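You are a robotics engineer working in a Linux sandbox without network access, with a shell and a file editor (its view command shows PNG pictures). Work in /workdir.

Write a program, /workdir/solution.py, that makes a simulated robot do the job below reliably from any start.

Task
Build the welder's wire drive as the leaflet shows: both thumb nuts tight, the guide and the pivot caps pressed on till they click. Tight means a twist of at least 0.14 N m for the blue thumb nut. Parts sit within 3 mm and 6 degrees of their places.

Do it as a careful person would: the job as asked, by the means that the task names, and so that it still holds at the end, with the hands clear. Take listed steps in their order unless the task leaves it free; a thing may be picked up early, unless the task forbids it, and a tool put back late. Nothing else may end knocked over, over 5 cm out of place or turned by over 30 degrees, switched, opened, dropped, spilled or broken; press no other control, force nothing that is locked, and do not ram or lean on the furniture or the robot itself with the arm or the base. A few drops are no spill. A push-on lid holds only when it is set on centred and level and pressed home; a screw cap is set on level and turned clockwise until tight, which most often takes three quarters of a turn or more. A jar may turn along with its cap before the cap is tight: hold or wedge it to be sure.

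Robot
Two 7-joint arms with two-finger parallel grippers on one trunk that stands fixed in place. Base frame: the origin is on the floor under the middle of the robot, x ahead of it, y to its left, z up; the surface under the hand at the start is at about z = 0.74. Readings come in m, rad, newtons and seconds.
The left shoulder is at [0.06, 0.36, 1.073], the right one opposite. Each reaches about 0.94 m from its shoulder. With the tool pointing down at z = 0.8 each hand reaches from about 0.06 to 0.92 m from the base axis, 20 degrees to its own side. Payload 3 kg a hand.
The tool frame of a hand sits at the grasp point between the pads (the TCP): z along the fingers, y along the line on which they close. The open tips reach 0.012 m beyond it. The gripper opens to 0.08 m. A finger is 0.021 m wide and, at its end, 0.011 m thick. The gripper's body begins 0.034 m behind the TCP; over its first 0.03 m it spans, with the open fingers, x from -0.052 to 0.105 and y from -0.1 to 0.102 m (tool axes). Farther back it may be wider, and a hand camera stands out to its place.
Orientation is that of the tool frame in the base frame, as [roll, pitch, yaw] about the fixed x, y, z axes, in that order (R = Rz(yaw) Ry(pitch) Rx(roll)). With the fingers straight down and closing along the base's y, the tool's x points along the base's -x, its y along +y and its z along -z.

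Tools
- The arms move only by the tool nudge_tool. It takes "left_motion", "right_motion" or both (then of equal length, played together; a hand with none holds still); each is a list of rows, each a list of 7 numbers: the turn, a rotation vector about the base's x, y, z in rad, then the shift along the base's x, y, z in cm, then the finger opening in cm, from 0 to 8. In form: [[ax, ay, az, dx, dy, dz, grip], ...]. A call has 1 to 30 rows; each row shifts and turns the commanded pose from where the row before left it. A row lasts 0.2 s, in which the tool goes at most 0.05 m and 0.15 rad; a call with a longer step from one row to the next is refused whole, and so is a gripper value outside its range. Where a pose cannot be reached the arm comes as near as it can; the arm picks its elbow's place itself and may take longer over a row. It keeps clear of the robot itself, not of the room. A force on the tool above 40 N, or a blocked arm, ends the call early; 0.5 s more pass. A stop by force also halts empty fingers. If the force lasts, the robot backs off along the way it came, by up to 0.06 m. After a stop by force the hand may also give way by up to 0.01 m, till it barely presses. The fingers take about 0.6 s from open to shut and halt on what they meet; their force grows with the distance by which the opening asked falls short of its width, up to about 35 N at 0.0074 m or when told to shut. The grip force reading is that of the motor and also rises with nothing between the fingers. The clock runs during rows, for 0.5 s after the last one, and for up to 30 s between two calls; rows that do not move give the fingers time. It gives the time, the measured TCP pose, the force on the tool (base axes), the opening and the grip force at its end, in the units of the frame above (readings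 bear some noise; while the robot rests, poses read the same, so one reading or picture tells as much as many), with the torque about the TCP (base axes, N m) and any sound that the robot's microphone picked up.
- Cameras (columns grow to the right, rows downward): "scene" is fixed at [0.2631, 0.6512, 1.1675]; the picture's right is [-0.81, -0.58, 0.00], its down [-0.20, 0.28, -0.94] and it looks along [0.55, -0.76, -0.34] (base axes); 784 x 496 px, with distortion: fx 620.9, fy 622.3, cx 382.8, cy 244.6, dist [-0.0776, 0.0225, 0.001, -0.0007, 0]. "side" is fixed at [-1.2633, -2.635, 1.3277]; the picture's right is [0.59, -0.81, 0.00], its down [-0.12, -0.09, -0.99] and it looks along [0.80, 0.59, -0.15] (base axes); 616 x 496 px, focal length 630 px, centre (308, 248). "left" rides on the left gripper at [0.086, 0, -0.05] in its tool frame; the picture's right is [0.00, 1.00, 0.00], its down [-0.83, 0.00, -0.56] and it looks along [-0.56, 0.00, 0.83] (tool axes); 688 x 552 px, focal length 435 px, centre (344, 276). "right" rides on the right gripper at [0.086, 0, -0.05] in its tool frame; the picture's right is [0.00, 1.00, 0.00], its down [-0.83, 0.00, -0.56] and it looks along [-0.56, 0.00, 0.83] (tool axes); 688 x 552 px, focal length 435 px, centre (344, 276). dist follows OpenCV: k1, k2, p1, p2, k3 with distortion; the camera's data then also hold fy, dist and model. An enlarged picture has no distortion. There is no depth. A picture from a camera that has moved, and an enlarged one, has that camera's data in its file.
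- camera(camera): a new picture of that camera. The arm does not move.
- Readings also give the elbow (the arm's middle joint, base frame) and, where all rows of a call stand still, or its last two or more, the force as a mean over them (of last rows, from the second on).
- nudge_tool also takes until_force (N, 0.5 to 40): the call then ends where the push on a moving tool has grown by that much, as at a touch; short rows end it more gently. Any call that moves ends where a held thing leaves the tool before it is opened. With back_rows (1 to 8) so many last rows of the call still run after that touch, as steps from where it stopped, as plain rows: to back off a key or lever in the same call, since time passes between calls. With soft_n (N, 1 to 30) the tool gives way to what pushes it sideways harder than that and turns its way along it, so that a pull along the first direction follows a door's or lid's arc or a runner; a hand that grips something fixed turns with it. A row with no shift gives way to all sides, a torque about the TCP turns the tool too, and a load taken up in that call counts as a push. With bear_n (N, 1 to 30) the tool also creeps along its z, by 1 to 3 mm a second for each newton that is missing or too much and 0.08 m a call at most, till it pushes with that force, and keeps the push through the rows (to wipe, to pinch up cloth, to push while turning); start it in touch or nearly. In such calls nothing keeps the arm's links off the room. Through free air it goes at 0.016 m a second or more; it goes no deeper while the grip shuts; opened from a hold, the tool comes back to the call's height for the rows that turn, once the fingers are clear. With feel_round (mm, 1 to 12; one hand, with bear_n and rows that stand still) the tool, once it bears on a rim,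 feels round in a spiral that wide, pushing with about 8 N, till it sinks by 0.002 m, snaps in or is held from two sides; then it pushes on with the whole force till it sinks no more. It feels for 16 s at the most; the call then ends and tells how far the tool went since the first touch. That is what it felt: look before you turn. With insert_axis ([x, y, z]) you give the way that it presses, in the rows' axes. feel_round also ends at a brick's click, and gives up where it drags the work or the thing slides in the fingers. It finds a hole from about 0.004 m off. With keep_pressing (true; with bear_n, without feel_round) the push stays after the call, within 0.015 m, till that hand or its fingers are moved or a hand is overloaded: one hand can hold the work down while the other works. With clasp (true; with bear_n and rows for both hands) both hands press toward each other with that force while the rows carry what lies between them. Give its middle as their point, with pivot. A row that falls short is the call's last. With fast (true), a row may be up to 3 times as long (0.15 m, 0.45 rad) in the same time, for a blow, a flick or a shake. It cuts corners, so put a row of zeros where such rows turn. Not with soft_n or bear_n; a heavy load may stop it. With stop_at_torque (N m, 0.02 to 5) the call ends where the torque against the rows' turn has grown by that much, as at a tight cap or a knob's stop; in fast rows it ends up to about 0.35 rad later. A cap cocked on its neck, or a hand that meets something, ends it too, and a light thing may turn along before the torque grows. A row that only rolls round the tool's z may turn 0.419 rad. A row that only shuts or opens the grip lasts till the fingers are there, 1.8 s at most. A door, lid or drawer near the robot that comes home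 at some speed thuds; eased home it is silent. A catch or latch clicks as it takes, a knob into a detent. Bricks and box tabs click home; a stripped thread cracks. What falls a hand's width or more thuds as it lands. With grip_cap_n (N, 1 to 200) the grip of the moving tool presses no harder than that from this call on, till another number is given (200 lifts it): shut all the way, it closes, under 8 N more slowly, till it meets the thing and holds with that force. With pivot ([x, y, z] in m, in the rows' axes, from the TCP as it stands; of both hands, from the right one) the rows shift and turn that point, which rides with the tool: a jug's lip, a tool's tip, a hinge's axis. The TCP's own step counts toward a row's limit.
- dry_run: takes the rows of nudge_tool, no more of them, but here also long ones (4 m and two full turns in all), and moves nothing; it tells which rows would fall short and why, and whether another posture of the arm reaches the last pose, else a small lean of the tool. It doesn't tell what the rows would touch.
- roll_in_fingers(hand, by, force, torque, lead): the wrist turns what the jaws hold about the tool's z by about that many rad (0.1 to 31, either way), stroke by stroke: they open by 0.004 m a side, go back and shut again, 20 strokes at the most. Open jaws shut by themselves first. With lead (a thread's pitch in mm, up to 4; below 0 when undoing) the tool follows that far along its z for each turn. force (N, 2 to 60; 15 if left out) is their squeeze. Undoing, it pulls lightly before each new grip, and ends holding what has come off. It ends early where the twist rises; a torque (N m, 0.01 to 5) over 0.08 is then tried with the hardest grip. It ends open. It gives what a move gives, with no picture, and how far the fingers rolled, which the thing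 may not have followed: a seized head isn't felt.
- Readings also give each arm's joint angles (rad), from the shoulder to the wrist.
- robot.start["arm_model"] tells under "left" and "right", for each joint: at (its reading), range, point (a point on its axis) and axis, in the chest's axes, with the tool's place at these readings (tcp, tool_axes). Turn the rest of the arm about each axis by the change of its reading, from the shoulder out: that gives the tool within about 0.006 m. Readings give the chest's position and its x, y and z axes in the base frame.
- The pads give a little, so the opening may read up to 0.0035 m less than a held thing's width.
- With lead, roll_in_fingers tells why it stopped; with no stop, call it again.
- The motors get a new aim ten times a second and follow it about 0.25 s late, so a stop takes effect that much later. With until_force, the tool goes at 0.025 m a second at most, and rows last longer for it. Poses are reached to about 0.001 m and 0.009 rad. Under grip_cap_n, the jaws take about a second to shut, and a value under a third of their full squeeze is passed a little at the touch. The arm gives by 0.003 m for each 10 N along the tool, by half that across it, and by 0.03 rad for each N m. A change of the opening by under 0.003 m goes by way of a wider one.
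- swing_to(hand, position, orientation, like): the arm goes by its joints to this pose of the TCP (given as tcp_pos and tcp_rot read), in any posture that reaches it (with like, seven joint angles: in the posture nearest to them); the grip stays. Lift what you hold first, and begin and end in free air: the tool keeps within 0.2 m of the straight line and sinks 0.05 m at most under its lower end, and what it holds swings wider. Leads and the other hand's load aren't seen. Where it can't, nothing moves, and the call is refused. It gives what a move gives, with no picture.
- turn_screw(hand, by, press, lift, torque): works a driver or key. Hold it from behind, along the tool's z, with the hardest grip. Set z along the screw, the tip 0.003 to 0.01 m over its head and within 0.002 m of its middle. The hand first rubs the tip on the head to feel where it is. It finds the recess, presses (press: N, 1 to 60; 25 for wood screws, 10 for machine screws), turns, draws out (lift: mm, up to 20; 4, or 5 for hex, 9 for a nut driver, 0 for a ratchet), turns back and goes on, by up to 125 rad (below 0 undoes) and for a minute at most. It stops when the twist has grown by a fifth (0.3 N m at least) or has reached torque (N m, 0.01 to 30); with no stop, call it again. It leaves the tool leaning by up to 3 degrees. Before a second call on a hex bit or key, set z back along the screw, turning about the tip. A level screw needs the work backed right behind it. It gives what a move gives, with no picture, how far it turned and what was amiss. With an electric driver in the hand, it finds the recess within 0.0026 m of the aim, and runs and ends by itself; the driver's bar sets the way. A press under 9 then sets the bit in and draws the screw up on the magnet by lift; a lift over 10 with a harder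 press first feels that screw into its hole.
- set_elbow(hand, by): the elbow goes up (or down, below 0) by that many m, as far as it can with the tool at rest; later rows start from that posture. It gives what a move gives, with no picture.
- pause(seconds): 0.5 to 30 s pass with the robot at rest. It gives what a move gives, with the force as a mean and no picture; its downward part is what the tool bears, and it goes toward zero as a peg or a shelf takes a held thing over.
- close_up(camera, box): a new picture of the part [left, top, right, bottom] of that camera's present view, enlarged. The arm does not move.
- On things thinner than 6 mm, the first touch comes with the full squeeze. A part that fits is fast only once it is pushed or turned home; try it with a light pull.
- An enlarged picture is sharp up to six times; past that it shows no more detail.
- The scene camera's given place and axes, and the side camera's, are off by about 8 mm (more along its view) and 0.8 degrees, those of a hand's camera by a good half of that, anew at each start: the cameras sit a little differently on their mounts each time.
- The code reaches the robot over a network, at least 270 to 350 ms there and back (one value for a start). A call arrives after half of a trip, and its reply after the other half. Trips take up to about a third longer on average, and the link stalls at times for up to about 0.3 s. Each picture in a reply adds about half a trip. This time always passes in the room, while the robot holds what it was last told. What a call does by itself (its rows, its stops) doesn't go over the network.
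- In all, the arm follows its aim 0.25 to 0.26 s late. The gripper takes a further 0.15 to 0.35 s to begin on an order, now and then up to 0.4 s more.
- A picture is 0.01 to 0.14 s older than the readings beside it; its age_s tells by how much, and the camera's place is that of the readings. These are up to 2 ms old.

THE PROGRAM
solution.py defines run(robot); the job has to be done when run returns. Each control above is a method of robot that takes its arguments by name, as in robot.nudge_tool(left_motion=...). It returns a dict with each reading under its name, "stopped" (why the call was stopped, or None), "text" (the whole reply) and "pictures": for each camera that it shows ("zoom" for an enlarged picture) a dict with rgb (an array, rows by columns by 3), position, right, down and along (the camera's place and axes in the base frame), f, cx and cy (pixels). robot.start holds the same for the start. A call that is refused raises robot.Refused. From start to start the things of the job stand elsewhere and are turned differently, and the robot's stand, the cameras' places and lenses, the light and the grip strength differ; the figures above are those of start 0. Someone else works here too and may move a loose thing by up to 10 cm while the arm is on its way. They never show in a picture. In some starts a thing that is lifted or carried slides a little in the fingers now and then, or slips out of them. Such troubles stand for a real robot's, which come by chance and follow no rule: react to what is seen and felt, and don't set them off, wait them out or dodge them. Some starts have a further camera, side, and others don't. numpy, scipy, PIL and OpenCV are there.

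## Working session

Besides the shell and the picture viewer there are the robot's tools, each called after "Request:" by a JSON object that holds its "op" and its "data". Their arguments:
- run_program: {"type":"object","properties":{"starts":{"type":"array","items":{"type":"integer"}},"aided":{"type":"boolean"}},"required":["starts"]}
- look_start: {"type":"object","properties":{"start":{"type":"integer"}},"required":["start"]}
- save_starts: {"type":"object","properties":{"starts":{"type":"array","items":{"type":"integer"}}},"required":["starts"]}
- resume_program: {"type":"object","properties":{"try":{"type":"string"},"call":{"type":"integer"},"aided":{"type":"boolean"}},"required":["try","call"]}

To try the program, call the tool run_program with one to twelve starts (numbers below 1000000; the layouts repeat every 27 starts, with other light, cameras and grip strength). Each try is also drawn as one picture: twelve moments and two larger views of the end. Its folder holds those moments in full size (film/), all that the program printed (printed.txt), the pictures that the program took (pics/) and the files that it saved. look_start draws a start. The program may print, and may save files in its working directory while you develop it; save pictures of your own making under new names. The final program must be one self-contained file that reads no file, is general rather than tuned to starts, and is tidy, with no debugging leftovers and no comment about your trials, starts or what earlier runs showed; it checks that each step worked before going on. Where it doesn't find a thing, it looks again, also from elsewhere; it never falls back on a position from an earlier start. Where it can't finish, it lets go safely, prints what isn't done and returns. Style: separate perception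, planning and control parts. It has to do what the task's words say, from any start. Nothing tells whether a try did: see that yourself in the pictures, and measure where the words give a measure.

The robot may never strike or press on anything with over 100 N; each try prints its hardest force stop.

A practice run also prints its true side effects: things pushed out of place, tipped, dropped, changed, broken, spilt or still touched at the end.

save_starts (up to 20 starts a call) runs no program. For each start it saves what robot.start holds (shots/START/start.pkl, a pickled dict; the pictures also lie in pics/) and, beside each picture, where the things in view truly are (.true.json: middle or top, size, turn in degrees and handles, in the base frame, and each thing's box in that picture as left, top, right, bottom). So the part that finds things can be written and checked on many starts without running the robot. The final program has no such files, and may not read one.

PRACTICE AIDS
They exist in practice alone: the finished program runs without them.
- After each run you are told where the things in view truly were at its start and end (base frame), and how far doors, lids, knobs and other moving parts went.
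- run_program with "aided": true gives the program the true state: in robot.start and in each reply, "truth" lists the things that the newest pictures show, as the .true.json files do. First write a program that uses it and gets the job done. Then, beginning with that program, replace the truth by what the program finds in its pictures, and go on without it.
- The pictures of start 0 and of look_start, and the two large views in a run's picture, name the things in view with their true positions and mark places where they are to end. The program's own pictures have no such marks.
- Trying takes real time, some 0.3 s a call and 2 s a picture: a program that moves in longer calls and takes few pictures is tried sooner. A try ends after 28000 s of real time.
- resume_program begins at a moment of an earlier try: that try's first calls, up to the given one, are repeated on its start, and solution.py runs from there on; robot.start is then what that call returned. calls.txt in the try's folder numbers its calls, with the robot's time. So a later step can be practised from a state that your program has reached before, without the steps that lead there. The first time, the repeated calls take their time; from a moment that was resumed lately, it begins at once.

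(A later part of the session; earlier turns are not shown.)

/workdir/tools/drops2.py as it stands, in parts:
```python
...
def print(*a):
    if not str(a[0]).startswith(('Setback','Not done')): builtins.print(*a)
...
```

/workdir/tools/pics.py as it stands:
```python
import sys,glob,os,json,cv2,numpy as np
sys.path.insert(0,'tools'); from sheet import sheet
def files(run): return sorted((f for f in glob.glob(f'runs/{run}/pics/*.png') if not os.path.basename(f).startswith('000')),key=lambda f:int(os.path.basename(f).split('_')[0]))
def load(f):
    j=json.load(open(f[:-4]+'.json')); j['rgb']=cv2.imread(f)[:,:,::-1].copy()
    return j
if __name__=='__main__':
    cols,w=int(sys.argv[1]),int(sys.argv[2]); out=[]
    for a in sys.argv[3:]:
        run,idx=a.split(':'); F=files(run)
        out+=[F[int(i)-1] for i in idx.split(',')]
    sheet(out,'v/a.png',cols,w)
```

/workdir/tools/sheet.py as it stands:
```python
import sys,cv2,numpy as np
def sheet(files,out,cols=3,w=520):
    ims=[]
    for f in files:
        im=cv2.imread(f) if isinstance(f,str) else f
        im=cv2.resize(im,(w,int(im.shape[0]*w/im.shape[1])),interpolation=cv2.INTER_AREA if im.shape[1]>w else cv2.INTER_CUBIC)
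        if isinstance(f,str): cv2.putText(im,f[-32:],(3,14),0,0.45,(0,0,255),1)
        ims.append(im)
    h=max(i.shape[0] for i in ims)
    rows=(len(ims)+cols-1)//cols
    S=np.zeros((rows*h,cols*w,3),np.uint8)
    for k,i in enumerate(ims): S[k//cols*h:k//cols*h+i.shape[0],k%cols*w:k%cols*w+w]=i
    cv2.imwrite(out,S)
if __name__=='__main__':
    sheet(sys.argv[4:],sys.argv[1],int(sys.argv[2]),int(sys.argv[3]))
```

```bash
cd /workdir && d=$(find . -maxdepth 3 -type d -name '046_start395*' | head -1); echo $d; cat $d/printed.txt; echo; ls $d/pics | grep png | cat -n | tail -50; echo; tail -120 $d/calls.txt | cut -c1-170
```

```text
./runs/046_start395
Setback: the blue thumb nut at (-30, -8) mm on the plate isn't on its pin
Setback: the right hand was stopped on its way: stopped in row 11 (right hand): the held thing left the tool; the commanded pose is now the measured one

   178	558_left.png
   179	560_left.png
   180	561_zoom.png
   181	564_zoom.png
   182	566_zoom.png
   183	569_zoom.png
   184	571_zoom.png
   185	578_zoom.png
   186	580_zoom.png
   187	583_zoom.png
   188	585_left.png
   189	586_zoom.png
   190	591_left.png
   191	592_zoom.png
   192	595_zoom.png
   193	597_zoom.png
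   194	600_zoom.png
   195	602_zoom.png
   196	609_zoom.png
   197	611_zoom.png
   198	614_zoom.png
   199	616_left.png
   200	617_zoom.png
   201	621_left.png
   202	622_zoom.png
   203	625_zoom.png
   204	627_zoom.png
   205	630_zoom.png
   206	632_zoom.png
   207	639_zoom.png
   208	641_zoom.png
   209	644_zoom.png
   210	646_left.png
   211	647_zoom.png
   212	653_left.png
   213	654_zoom.png
   214	657_zoom.png
   215	659_zoom.png
   216	662_zoom.png
   217	665_right.png
   218	667_zoom.png
   219	669_zoom.png
   220	671_zoom.png
   221	675_zoom.png
   222	677_zoom.png
   223	680_zoom.png
   224	682_left.png
   225	683_zoom.png
   226	689_left.png
   227	690_zoom.png

515 1154.1 s close_up
516 1158.0 s nudge_tool
517 1158.3 s close_up
518 1161.5 s nudge_tool
519 1163.1 s nudge_tool
520 1165.3 s nudge_tool
521 1171.4 s nudge_tool
522 1177.4 s nudge_tool
523 1177.7 s close_up
524 1181.8 s nudge_tool
525 1182.1 s close_up
526 1184.4 s nudge_tool
527 1185.8 s nudge_tool
528 1186.1 s close_up
529 1192.0 s nudge_tool
530 1192.3 s camera
531 1192.9 s close_up
532 1196.1 s nudge_tool
533 1202.8 s nudge_tool
534 1204.2 s nudge_tool
535 1206.0 s nudge_tool
536 1206.3 s camera
537 1206.9 s close_up
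538 1213.2 s nudge_tool
539 1217.0 s nudge_tool
540 1217.3 s close_up
541 1221.4 s nudge_tool
542 1221.7 s close_up
543 1224.0 s nudge_tool
544 1225.9 s nudge_tool
545 1226.2 s close_up
546 1230.1 s nudge_tool
547 1230.4 s close_up
548 1233.8 s nudge_tool
549 1235.3 s nudge_tool
550 1237.5 s nudge_tool
551 1241.1 s nudge_tool
552 1245.3 s nudge_tool
553 1245.7 s close_up
554 1249.7 s nudge_tool
555 1250.1 s close_up
556 1252.3 s nudge_tool
557 1253.8 s nudge_tool
558 1254.0 s close_up
559 1260.6 s nudge_tool
560 1260.9 s camera
561 1261.5 s close_up
562 1268.7 s nudge_tool
563 1270.1 s nudge_tool
564 1271.9 s nudge_tool
565 1272.2 s camera
566 1272.8 s close_up
567 1276.7 s nudge_tool
568 1279.9 s nudge_tool
569 1280.2 s close_up
570 1284.2 s nudge_tool
571 1284.5 s close_up
572 1287.2 s nudge_tool
573 1288.6 s nudge_tool
574 1288.9 s close_up
575 1292.2 s nudge_tool
576 1292.5 s close_up
577 1295.8 s nudge_tool
578 1297.2 s nudge_tool
579 1299.6 s nudge_tool
580 1302.7 s nudge_tool
581 1307.1 s nudge_tool
582 1307.4 s close_up
583 1311.7 s nudge_tool
584 1312.0 s close_up
585 1314.7 s nudge_tool
586 1316.1 s nudge_tool
587 1316.4 s close_up
588 1322.7 s nudge_tool
589 1323.0 s camera
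590 1323.6 s close_up
591 1327.7 s nudge_tool
592 1330.1 s nudge_tool
593 1331.5 s nudge_tool
594 1332.5 s nudge_tool
595 1334.3 s nudge_tool
596 1334.7 s camera
597 1335.2 s close_up
598 1338.4 s nudge_tool
599 1341.8 s nudge_tool
600 1342.1 s close_up
601 1346.2 s nudge_tool
602 1346.5 s close_up
603 1349.2 s nudge_tool
604 1350.6 s nudge_tool
605 1350.9 s close_up
606 1354.6 s nudge_tool
607 1357.4 s nudge_tool
608 1357.7 s camera
609 1361.1 s nudge_tool
610 1361.4 s close_up
611 1364.8 s nudge_tool
612 1365.1 s close_up
613 1368.5 s nudge_tool
614 1368.8 s close_up
615 1372.5 s nudge_tool
616 1376.9 s nudge_tool
617 1377.2 s close_up
618 1381.2 s nudge_tool
619 1381.5 s close_up
620 1384.2 s nudge_tool
621 1385.6 s nudge_tool
622 1385.9 s close_up
623 1392.8 s nudge_tool
624 1393.1 s camera
625 1393.7 s close_up
626 1397.5 s nudge_tool
627 1399.9 s nudge_tool
628 1401.7 s nudge_tool
629 1402.7 s nudge_tool
630 1404.3 s nudge_tool
631 1404.6 s camera
632 1405.2 s close_up
633 1408.8 s nudge_tool
634 1410.2 s nudge_tool
```

```bash
cd /workdir && d=runs/046_start395; grep -n -v -E 'nudge_tool|close_up|camera' $d/calls.txt | head -40; python3 - <<'E'
import sys
sys.path.insert(0,'tools')
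from pics import files
F=files('046_start395')
print(len(F))
print([(i+1,f.split('/')[-1]) for i,f in enumerate(F)][55:130])
E
grep -n "isn't on its pin" -B25 -A6 solution.py | head -90
```

```text
223
[(56, '163_zoom.png'), (57, '165_zoom.png'), (58, '172_zoom.png'), (59, '174_zoom.png'), (60, '178_zoom.png'), (61, '180_left.png'), (62, '181_zoom.png'), (63, '188_left.png'), (64, '189_zoom.png'), (65, '191_zoom.png'), (66, '193_zoom.png'), (67, '197_zoom.png'), (68, '199_left.png'), (69, '200_zoom.png'), (70, '211_left.png'), (71, '212_zoom.png'), (72, '215_zoom.png'), (73, '217_zoom.png'), (74, '219_left.png'), (75, '221_left.png'), (76, '223_zoom.png'), (77, '225_zoom.png'), (78, '228_zoom.png'), (79, '231_right.png'), (80, '233_right.png'), (81, '236_left.png'), (82, '239_left.png'), (83, '241_left.png'), (84, '243_left.png'), (85, '246_zoom.png'), (86, '249_zoom.png'), (87, '251_zoom.png'), (88, '253_zoom.png'), (89, '255_zoom.png'), (90, '257_zoom.png'), (91, '261_left.png'), (92, '263_left.png'), (93, '266_zoom.png'), (94, '268_zoom.png'), (95, '270_zoom.png'), (96, '273_zoom.png'), (97, '275_zoom.png'), (98, '277_zoom.png'), (99, '280_left.png'), (100, '282_left.png'), (101, '284_left.png'), (102, '288_right.png'), (103, '290_zoom.png'), (104, '292_zoom.png'), (105, '294_zoom.png'), (106, '296_zoom.png'), (107, '298_zoom.png'), (108, '300_zoom.png'), (109, '303_right.png'), (110, '306_zoom.png'), (111, '308_zoom.png'), (112, '310_zoom.png'), (113, '313_zoom.png'), (114, '315_zoom.png'), (115, '318_zoom.png'), (116, '320_right.png'), (117, '322_zoom.png'), (118, '324_zoom.png'), (119, '326_zoom.png'), (120, '328_right.png'), (121, '331_right.png'), (122, '333_zoom.png'), (123, '335_zoom.png'), (124, '337_zoom.png'), (125, '339_right.png'), (126, '341_zoom.png'),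 (127, '343_zoom.png'), (128, '346_zoom.png'), (129, '348_right.png'), (130, '351_zoom.png')]
1997-            self.slide_on(seat, yaw, SEATED)
1998-
1999-    def is_left_at(self, seat):
2000-        hand = self.builder
2001-        if not hand.hold or norm((hand.hold.part_at(hand.pose).pos - seat.on(self.bench.plate).pos) * LEVEL) > 8 * MM:
2002-            return False
2003-        stuck = seat.kind not in FASTENED and self.height(seat) < seat.pin_length - ENGAGED
2004-        return stuck or not hand.holds(hand.hold.grip)
2005-
2006-    def seen_on_pin(self, seat):
2007-        """The pose of a part on this seat's pin, as seen from one side after another; None if there is none."""
2008-        hand, target, pose = self.builder, seat.on(self.bench.plate), None
2009-        for turn in (None, 80, -50):
2010-            if turn:
2011-                self.go(hand, viewpoint(hand.side, target.pos, 0.2, turn * DEG, 0.0))
2012-            seen = find_on_pin(hand.zoom_on(seat.kind, target, 15 * MM), seat, self.bench.plate)
2013-            pose = seen or pose
2014-            if seen and is_seated(seen, target):
2015-                break
2016-        return pose
2017-
2018-    def check_seat(self, seat, finished):
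2019-        """Sees that a part stays on its seat without the hand. One that is only halfway on counts as loose."""
2020-        bench, pose = self.bench, self.seen_on_pin(seat)
2021-        if pose is None:
2022:            raise Setback(f"the {seat} isn't on its pin")
2023-        if not (finished and is_seated(pose, seat.on(bench.plate))):
2024-            bench.loose.append(Part(seat.kind, pose))
2025-            raise Setback(f"the {seat} isn't down on its seat")
2026-        bench.fitted.append(seat)
2027-
2028-    def slide_on(self, seat, yaw, deep_enough):
```

```bash
cd /workdir && python3 tools/pics.py 5 380 046_start395:155,157,159,161,163,165,167,169,171,173,175,177,179,181,183,185,187,189,191,193 && cp v/a.png v/end_a.png && python3 tools/pics.py 5 380 046_start395:$(seq -s, 56 75) && cp v/a.png v/end_b.png; ls runs/046_start395; grep -n -i "nut" solution.py | head -30
```

```text
calls.txt
film
film.png
pics
printed.txt
solution.py
225:NUT = Kind("blue thumb nut", 20 * MM, millimetres((0, 0, 13, 20)), (Grip(26 * MM, 12 * MM),))
232:FASTENED = (*SNAPPING, NUT)
241:    NUT: (Solid(12.6, 8, 19.7), Solid(8.9, 0, 8), Solid(3.3, 0, 4, rims=3)),
296:                                     (PINION, 180, 70), (ROLL, 90, 55), (NUT, 65, 50), (NUT, 77, 60), (NUT, 90, 72),
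297:                                     (NUT, 180, 72), (CAP, 90, 65), (CAP, 180, 70))))
334:    seat_of(NUT, -30, -8, 28, 34), seat_of(NUT, 30, -8, 28, 34),
745:    NUT: look_of(0.4, BLUE, cross(9, 20) + [(0, 0, 20)], ring(12.5, 19.3)),
755:    NUT: cross(8, 15) + cross(5, 4), ARM: cross(6.5, 5) + [(0, 6, 20), (0, -6, 20), (18, 0, 18), (30, 0, 18)],
1256:        base = abs(lean) / (8 * DEG) * ({ROLL: 1.6, NUT: 2.5}.get(kind, 1) if exact else 1)
1272:    """An arm is best held with its roller under the camera, and a nut with the wrist wound back."""
1275:    if kind is NUT:
1681:NUT_TORQUE = 0.2
1991:        if seat.kind is NUT:
2089:        """Turns the held nut down its stud, stroke by stroke, and tightens it."""
2097:                raise Setback("the thumb nut has left the fingers")
2107:            nut = axis.raised(max(0.0, thread - turned * THREAD_PITCH / (2 * np.pi)))
2108:            self.grip_anew(nut, high)
2112:    def grip_anew(self, nut, yaw):
2113:        """Opens the fingers, swings the hand round the nut to this yaw and grips it again."""
2116:        goal = grip_pose(nut, hold.grip, yaw, hold.taken_at.lean)
2121:        hold.within = Hold.of(Part(NUT, nut), hold.grip, hand.pose).within
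2124:        """Twists the nut on in small steps; tells whether it comes to bear the full torque at rest."""
2129:            if sum(torques[-3:]) / 3 > NUT_TORQUE or torques[-1] > 1.35 * NUT_TORQUE:
2134:        """Turns a nut that has jammed back off its stud."""
```

View /workdir/v/end_b.png

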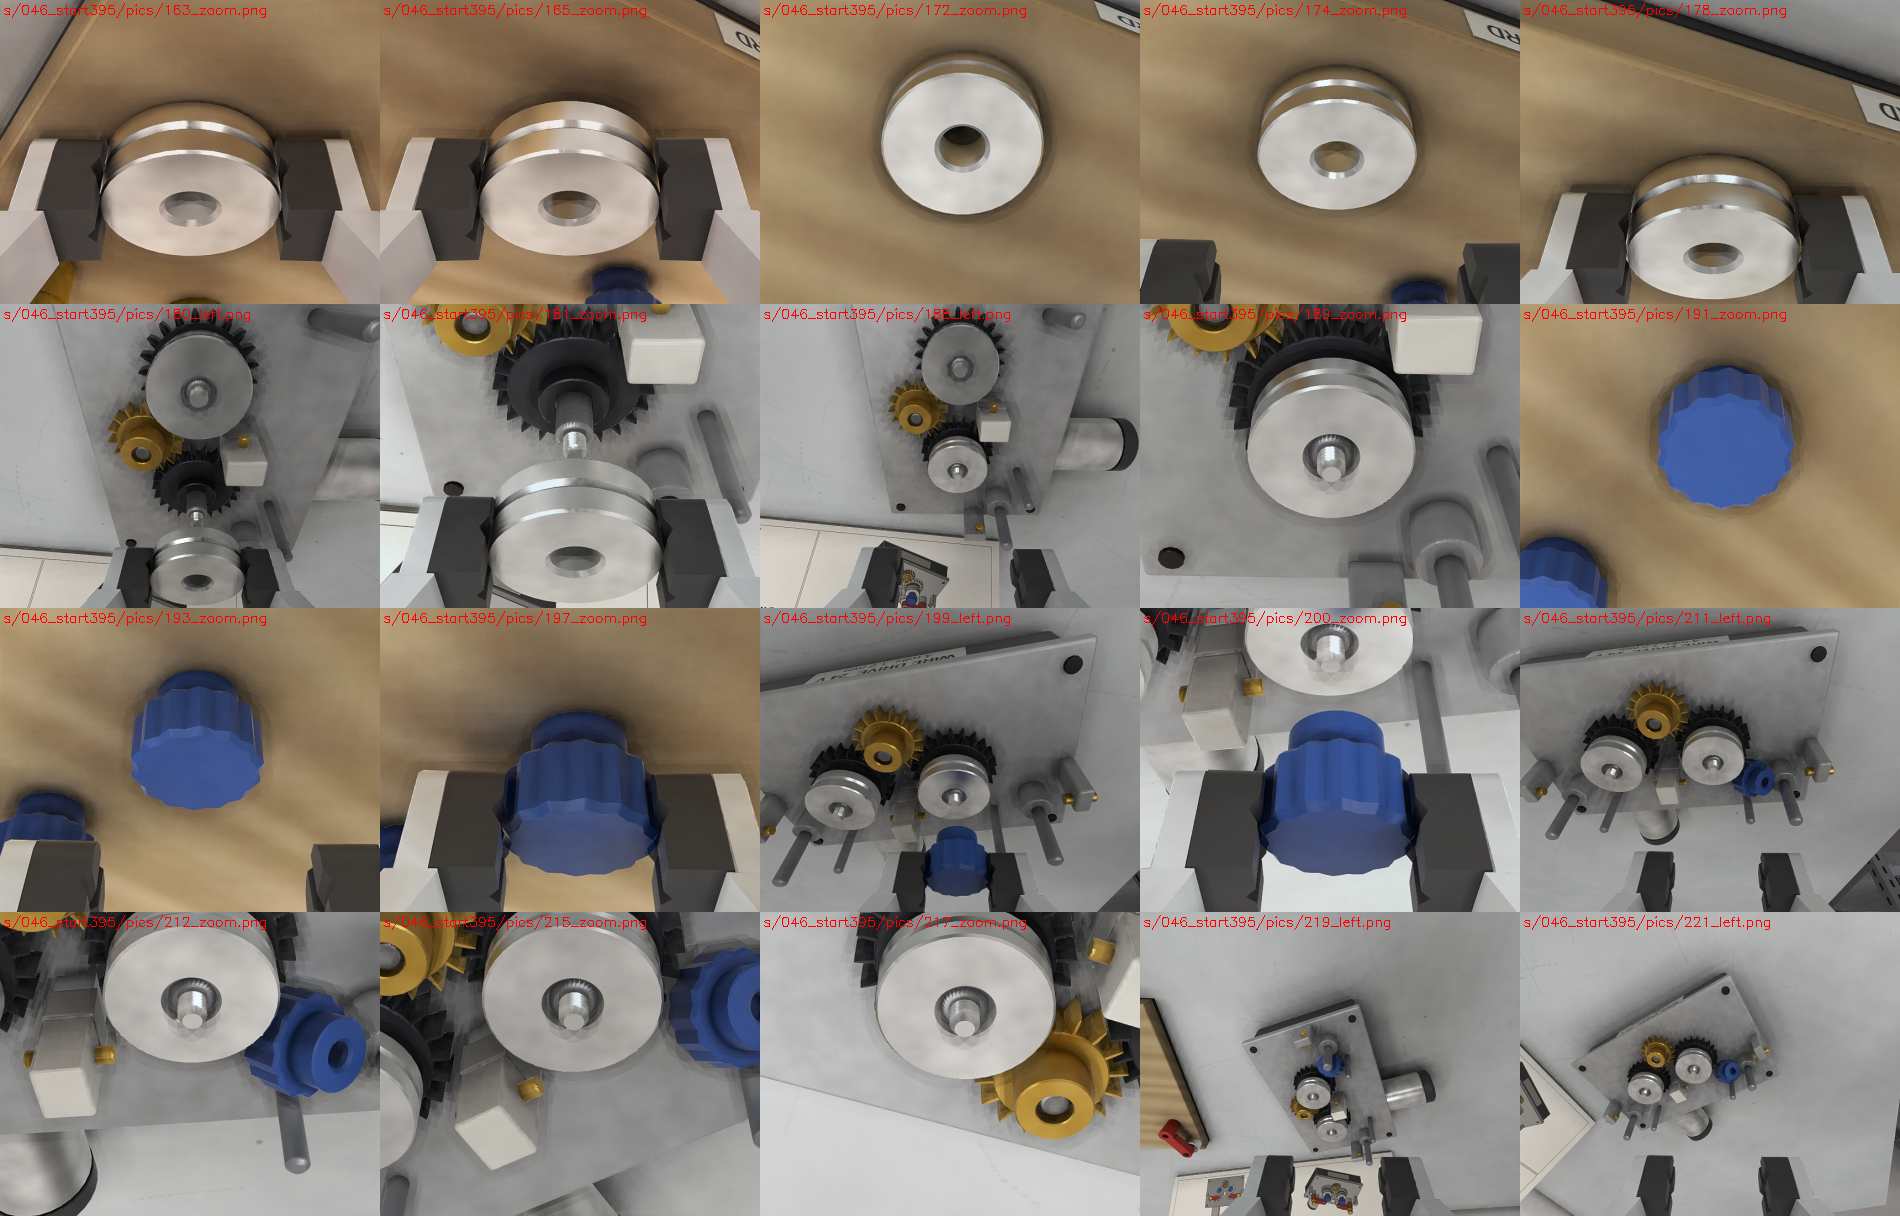

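```bash
cd /workdir && for d in runs/046_start*; do echo "== $d $(md5sum < $d/solution.py | cut -c1-8)"; cut -c1-190 $d/printed.txt; done; python3 - <<'E'
import sys,glob
sys.path.insert(0,'tools')
from pics import files
from sheet import sheet
out=[]
for d in sorted(glob.glob('runs/046_start*')):
    F=[f for f in files(d.split('/')[-1]) if 'zoom' not in f]
    out.append(F[-1])
sheet(out,'v/end_all.png',4,480)
E
```

```text
== runs/046_start385 af75633d
== runs/046_start388 af75633d
Setback: the blue thumb nut isn't where it was
== runs/046_start389 af75633d
Setback: the black roll gear isn't where it was
Setback: the left hand was stopped on its way: stopped in row 17 (left hand): the held thing left the tool; the commanded pose is now the measured one
== runs/046_start390 af75633d
== runs/046_start391 af75633d
Setback: the black roll gear isn't where it was
== runs/046_start392 af75633d
Setback: the red pressure arm isn't where it was
Setback: the red pressure arm has turned in the fingers
== runs/046_start393 af75633d
== runs/046_start394 af75633d
Setback: the blue thumb nut isn't where it was
== runs/046_start395 af75633d
Setback: the blue thumb nut at (-30, -8) mm on the plate isn't on its pin
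Setback: the right hand was stopped on its way: stopped in row 11 (right hand): the held thing left the tool; the commanded pose is now the measured one
== runs/046_start396 af75633d
== runs/046_start397 af75633d
Setback: the brass pinion isn't where it was
Setback: the left hand was stopped on its way: stopped in row 24 (left hand): the held thing left the tool; the commanded pose is now the measured one
== runs/046_start398 af75633d
```

View /workdir/v/end_all.png

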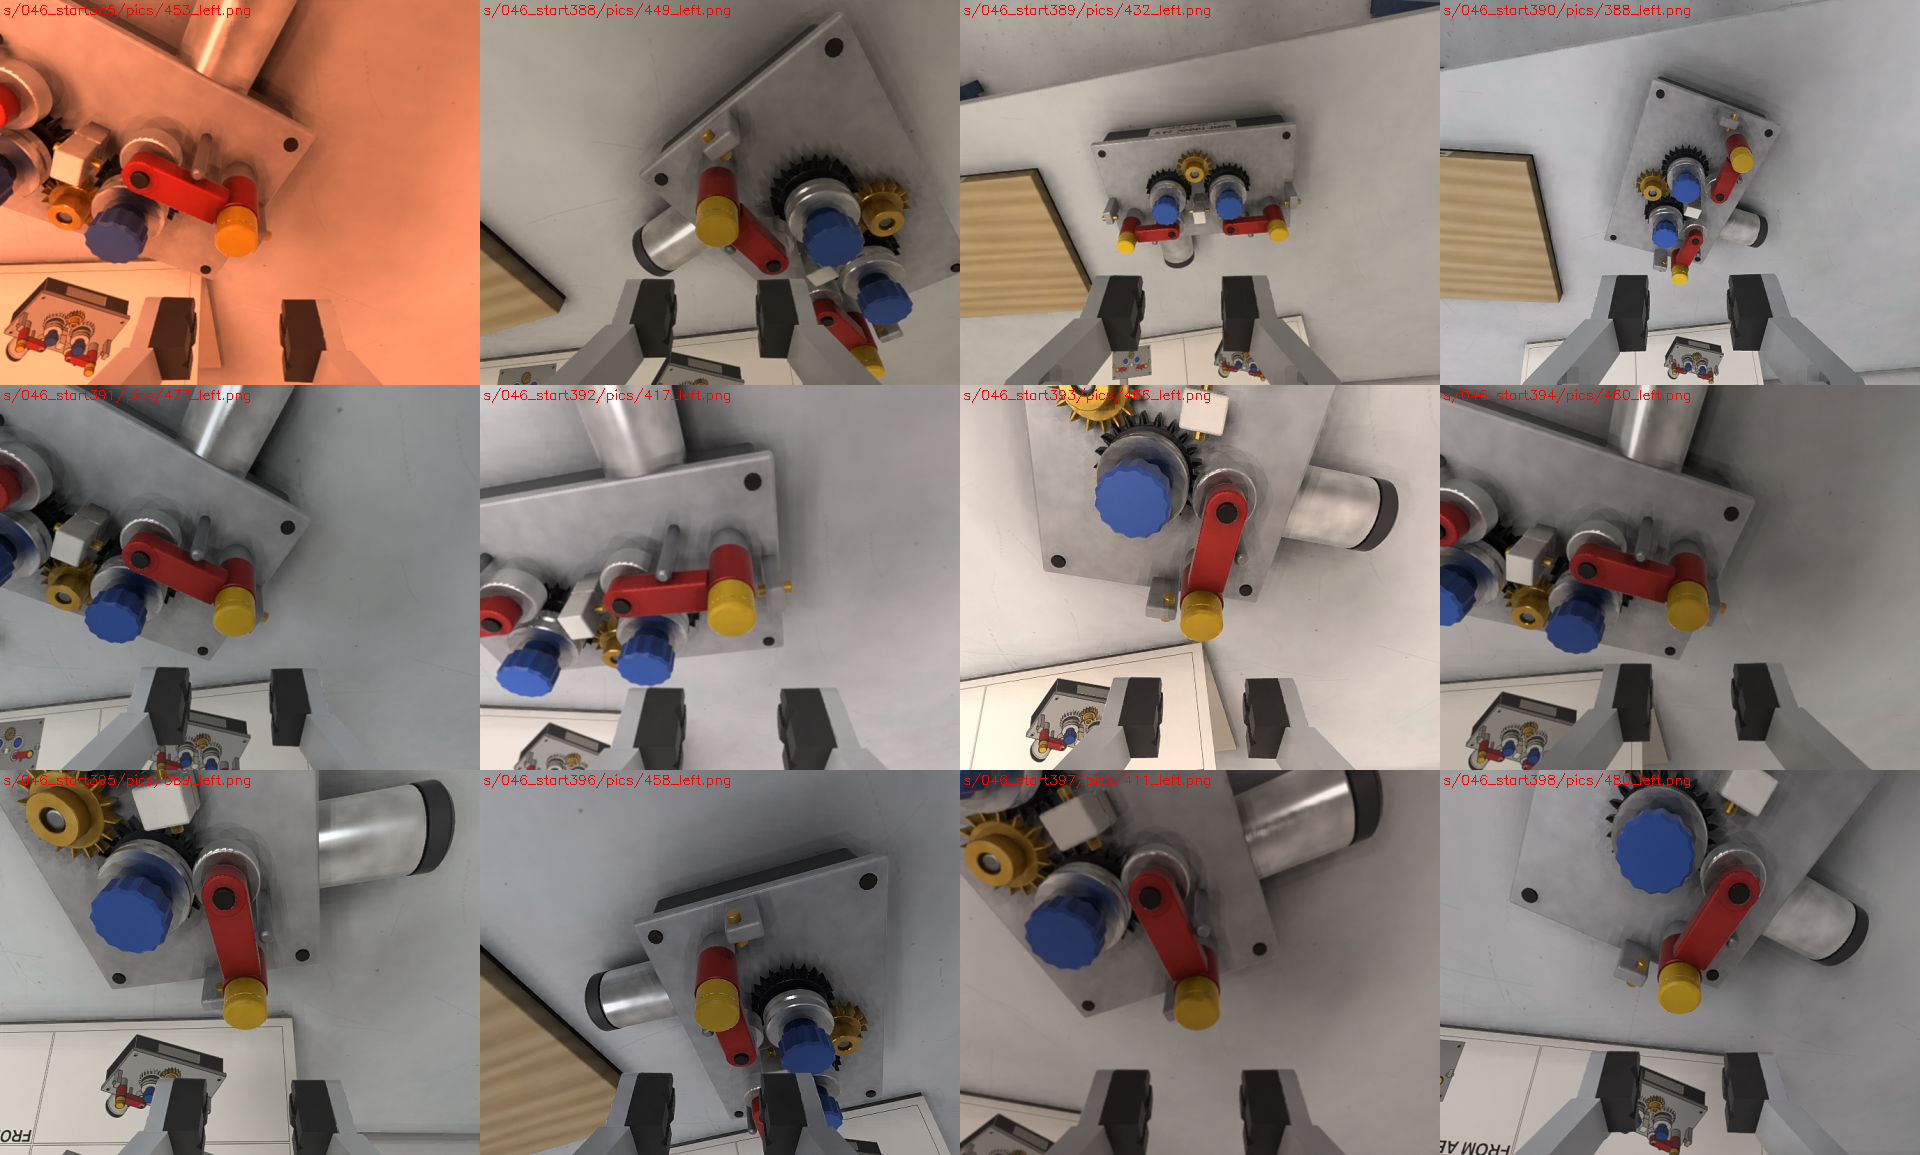

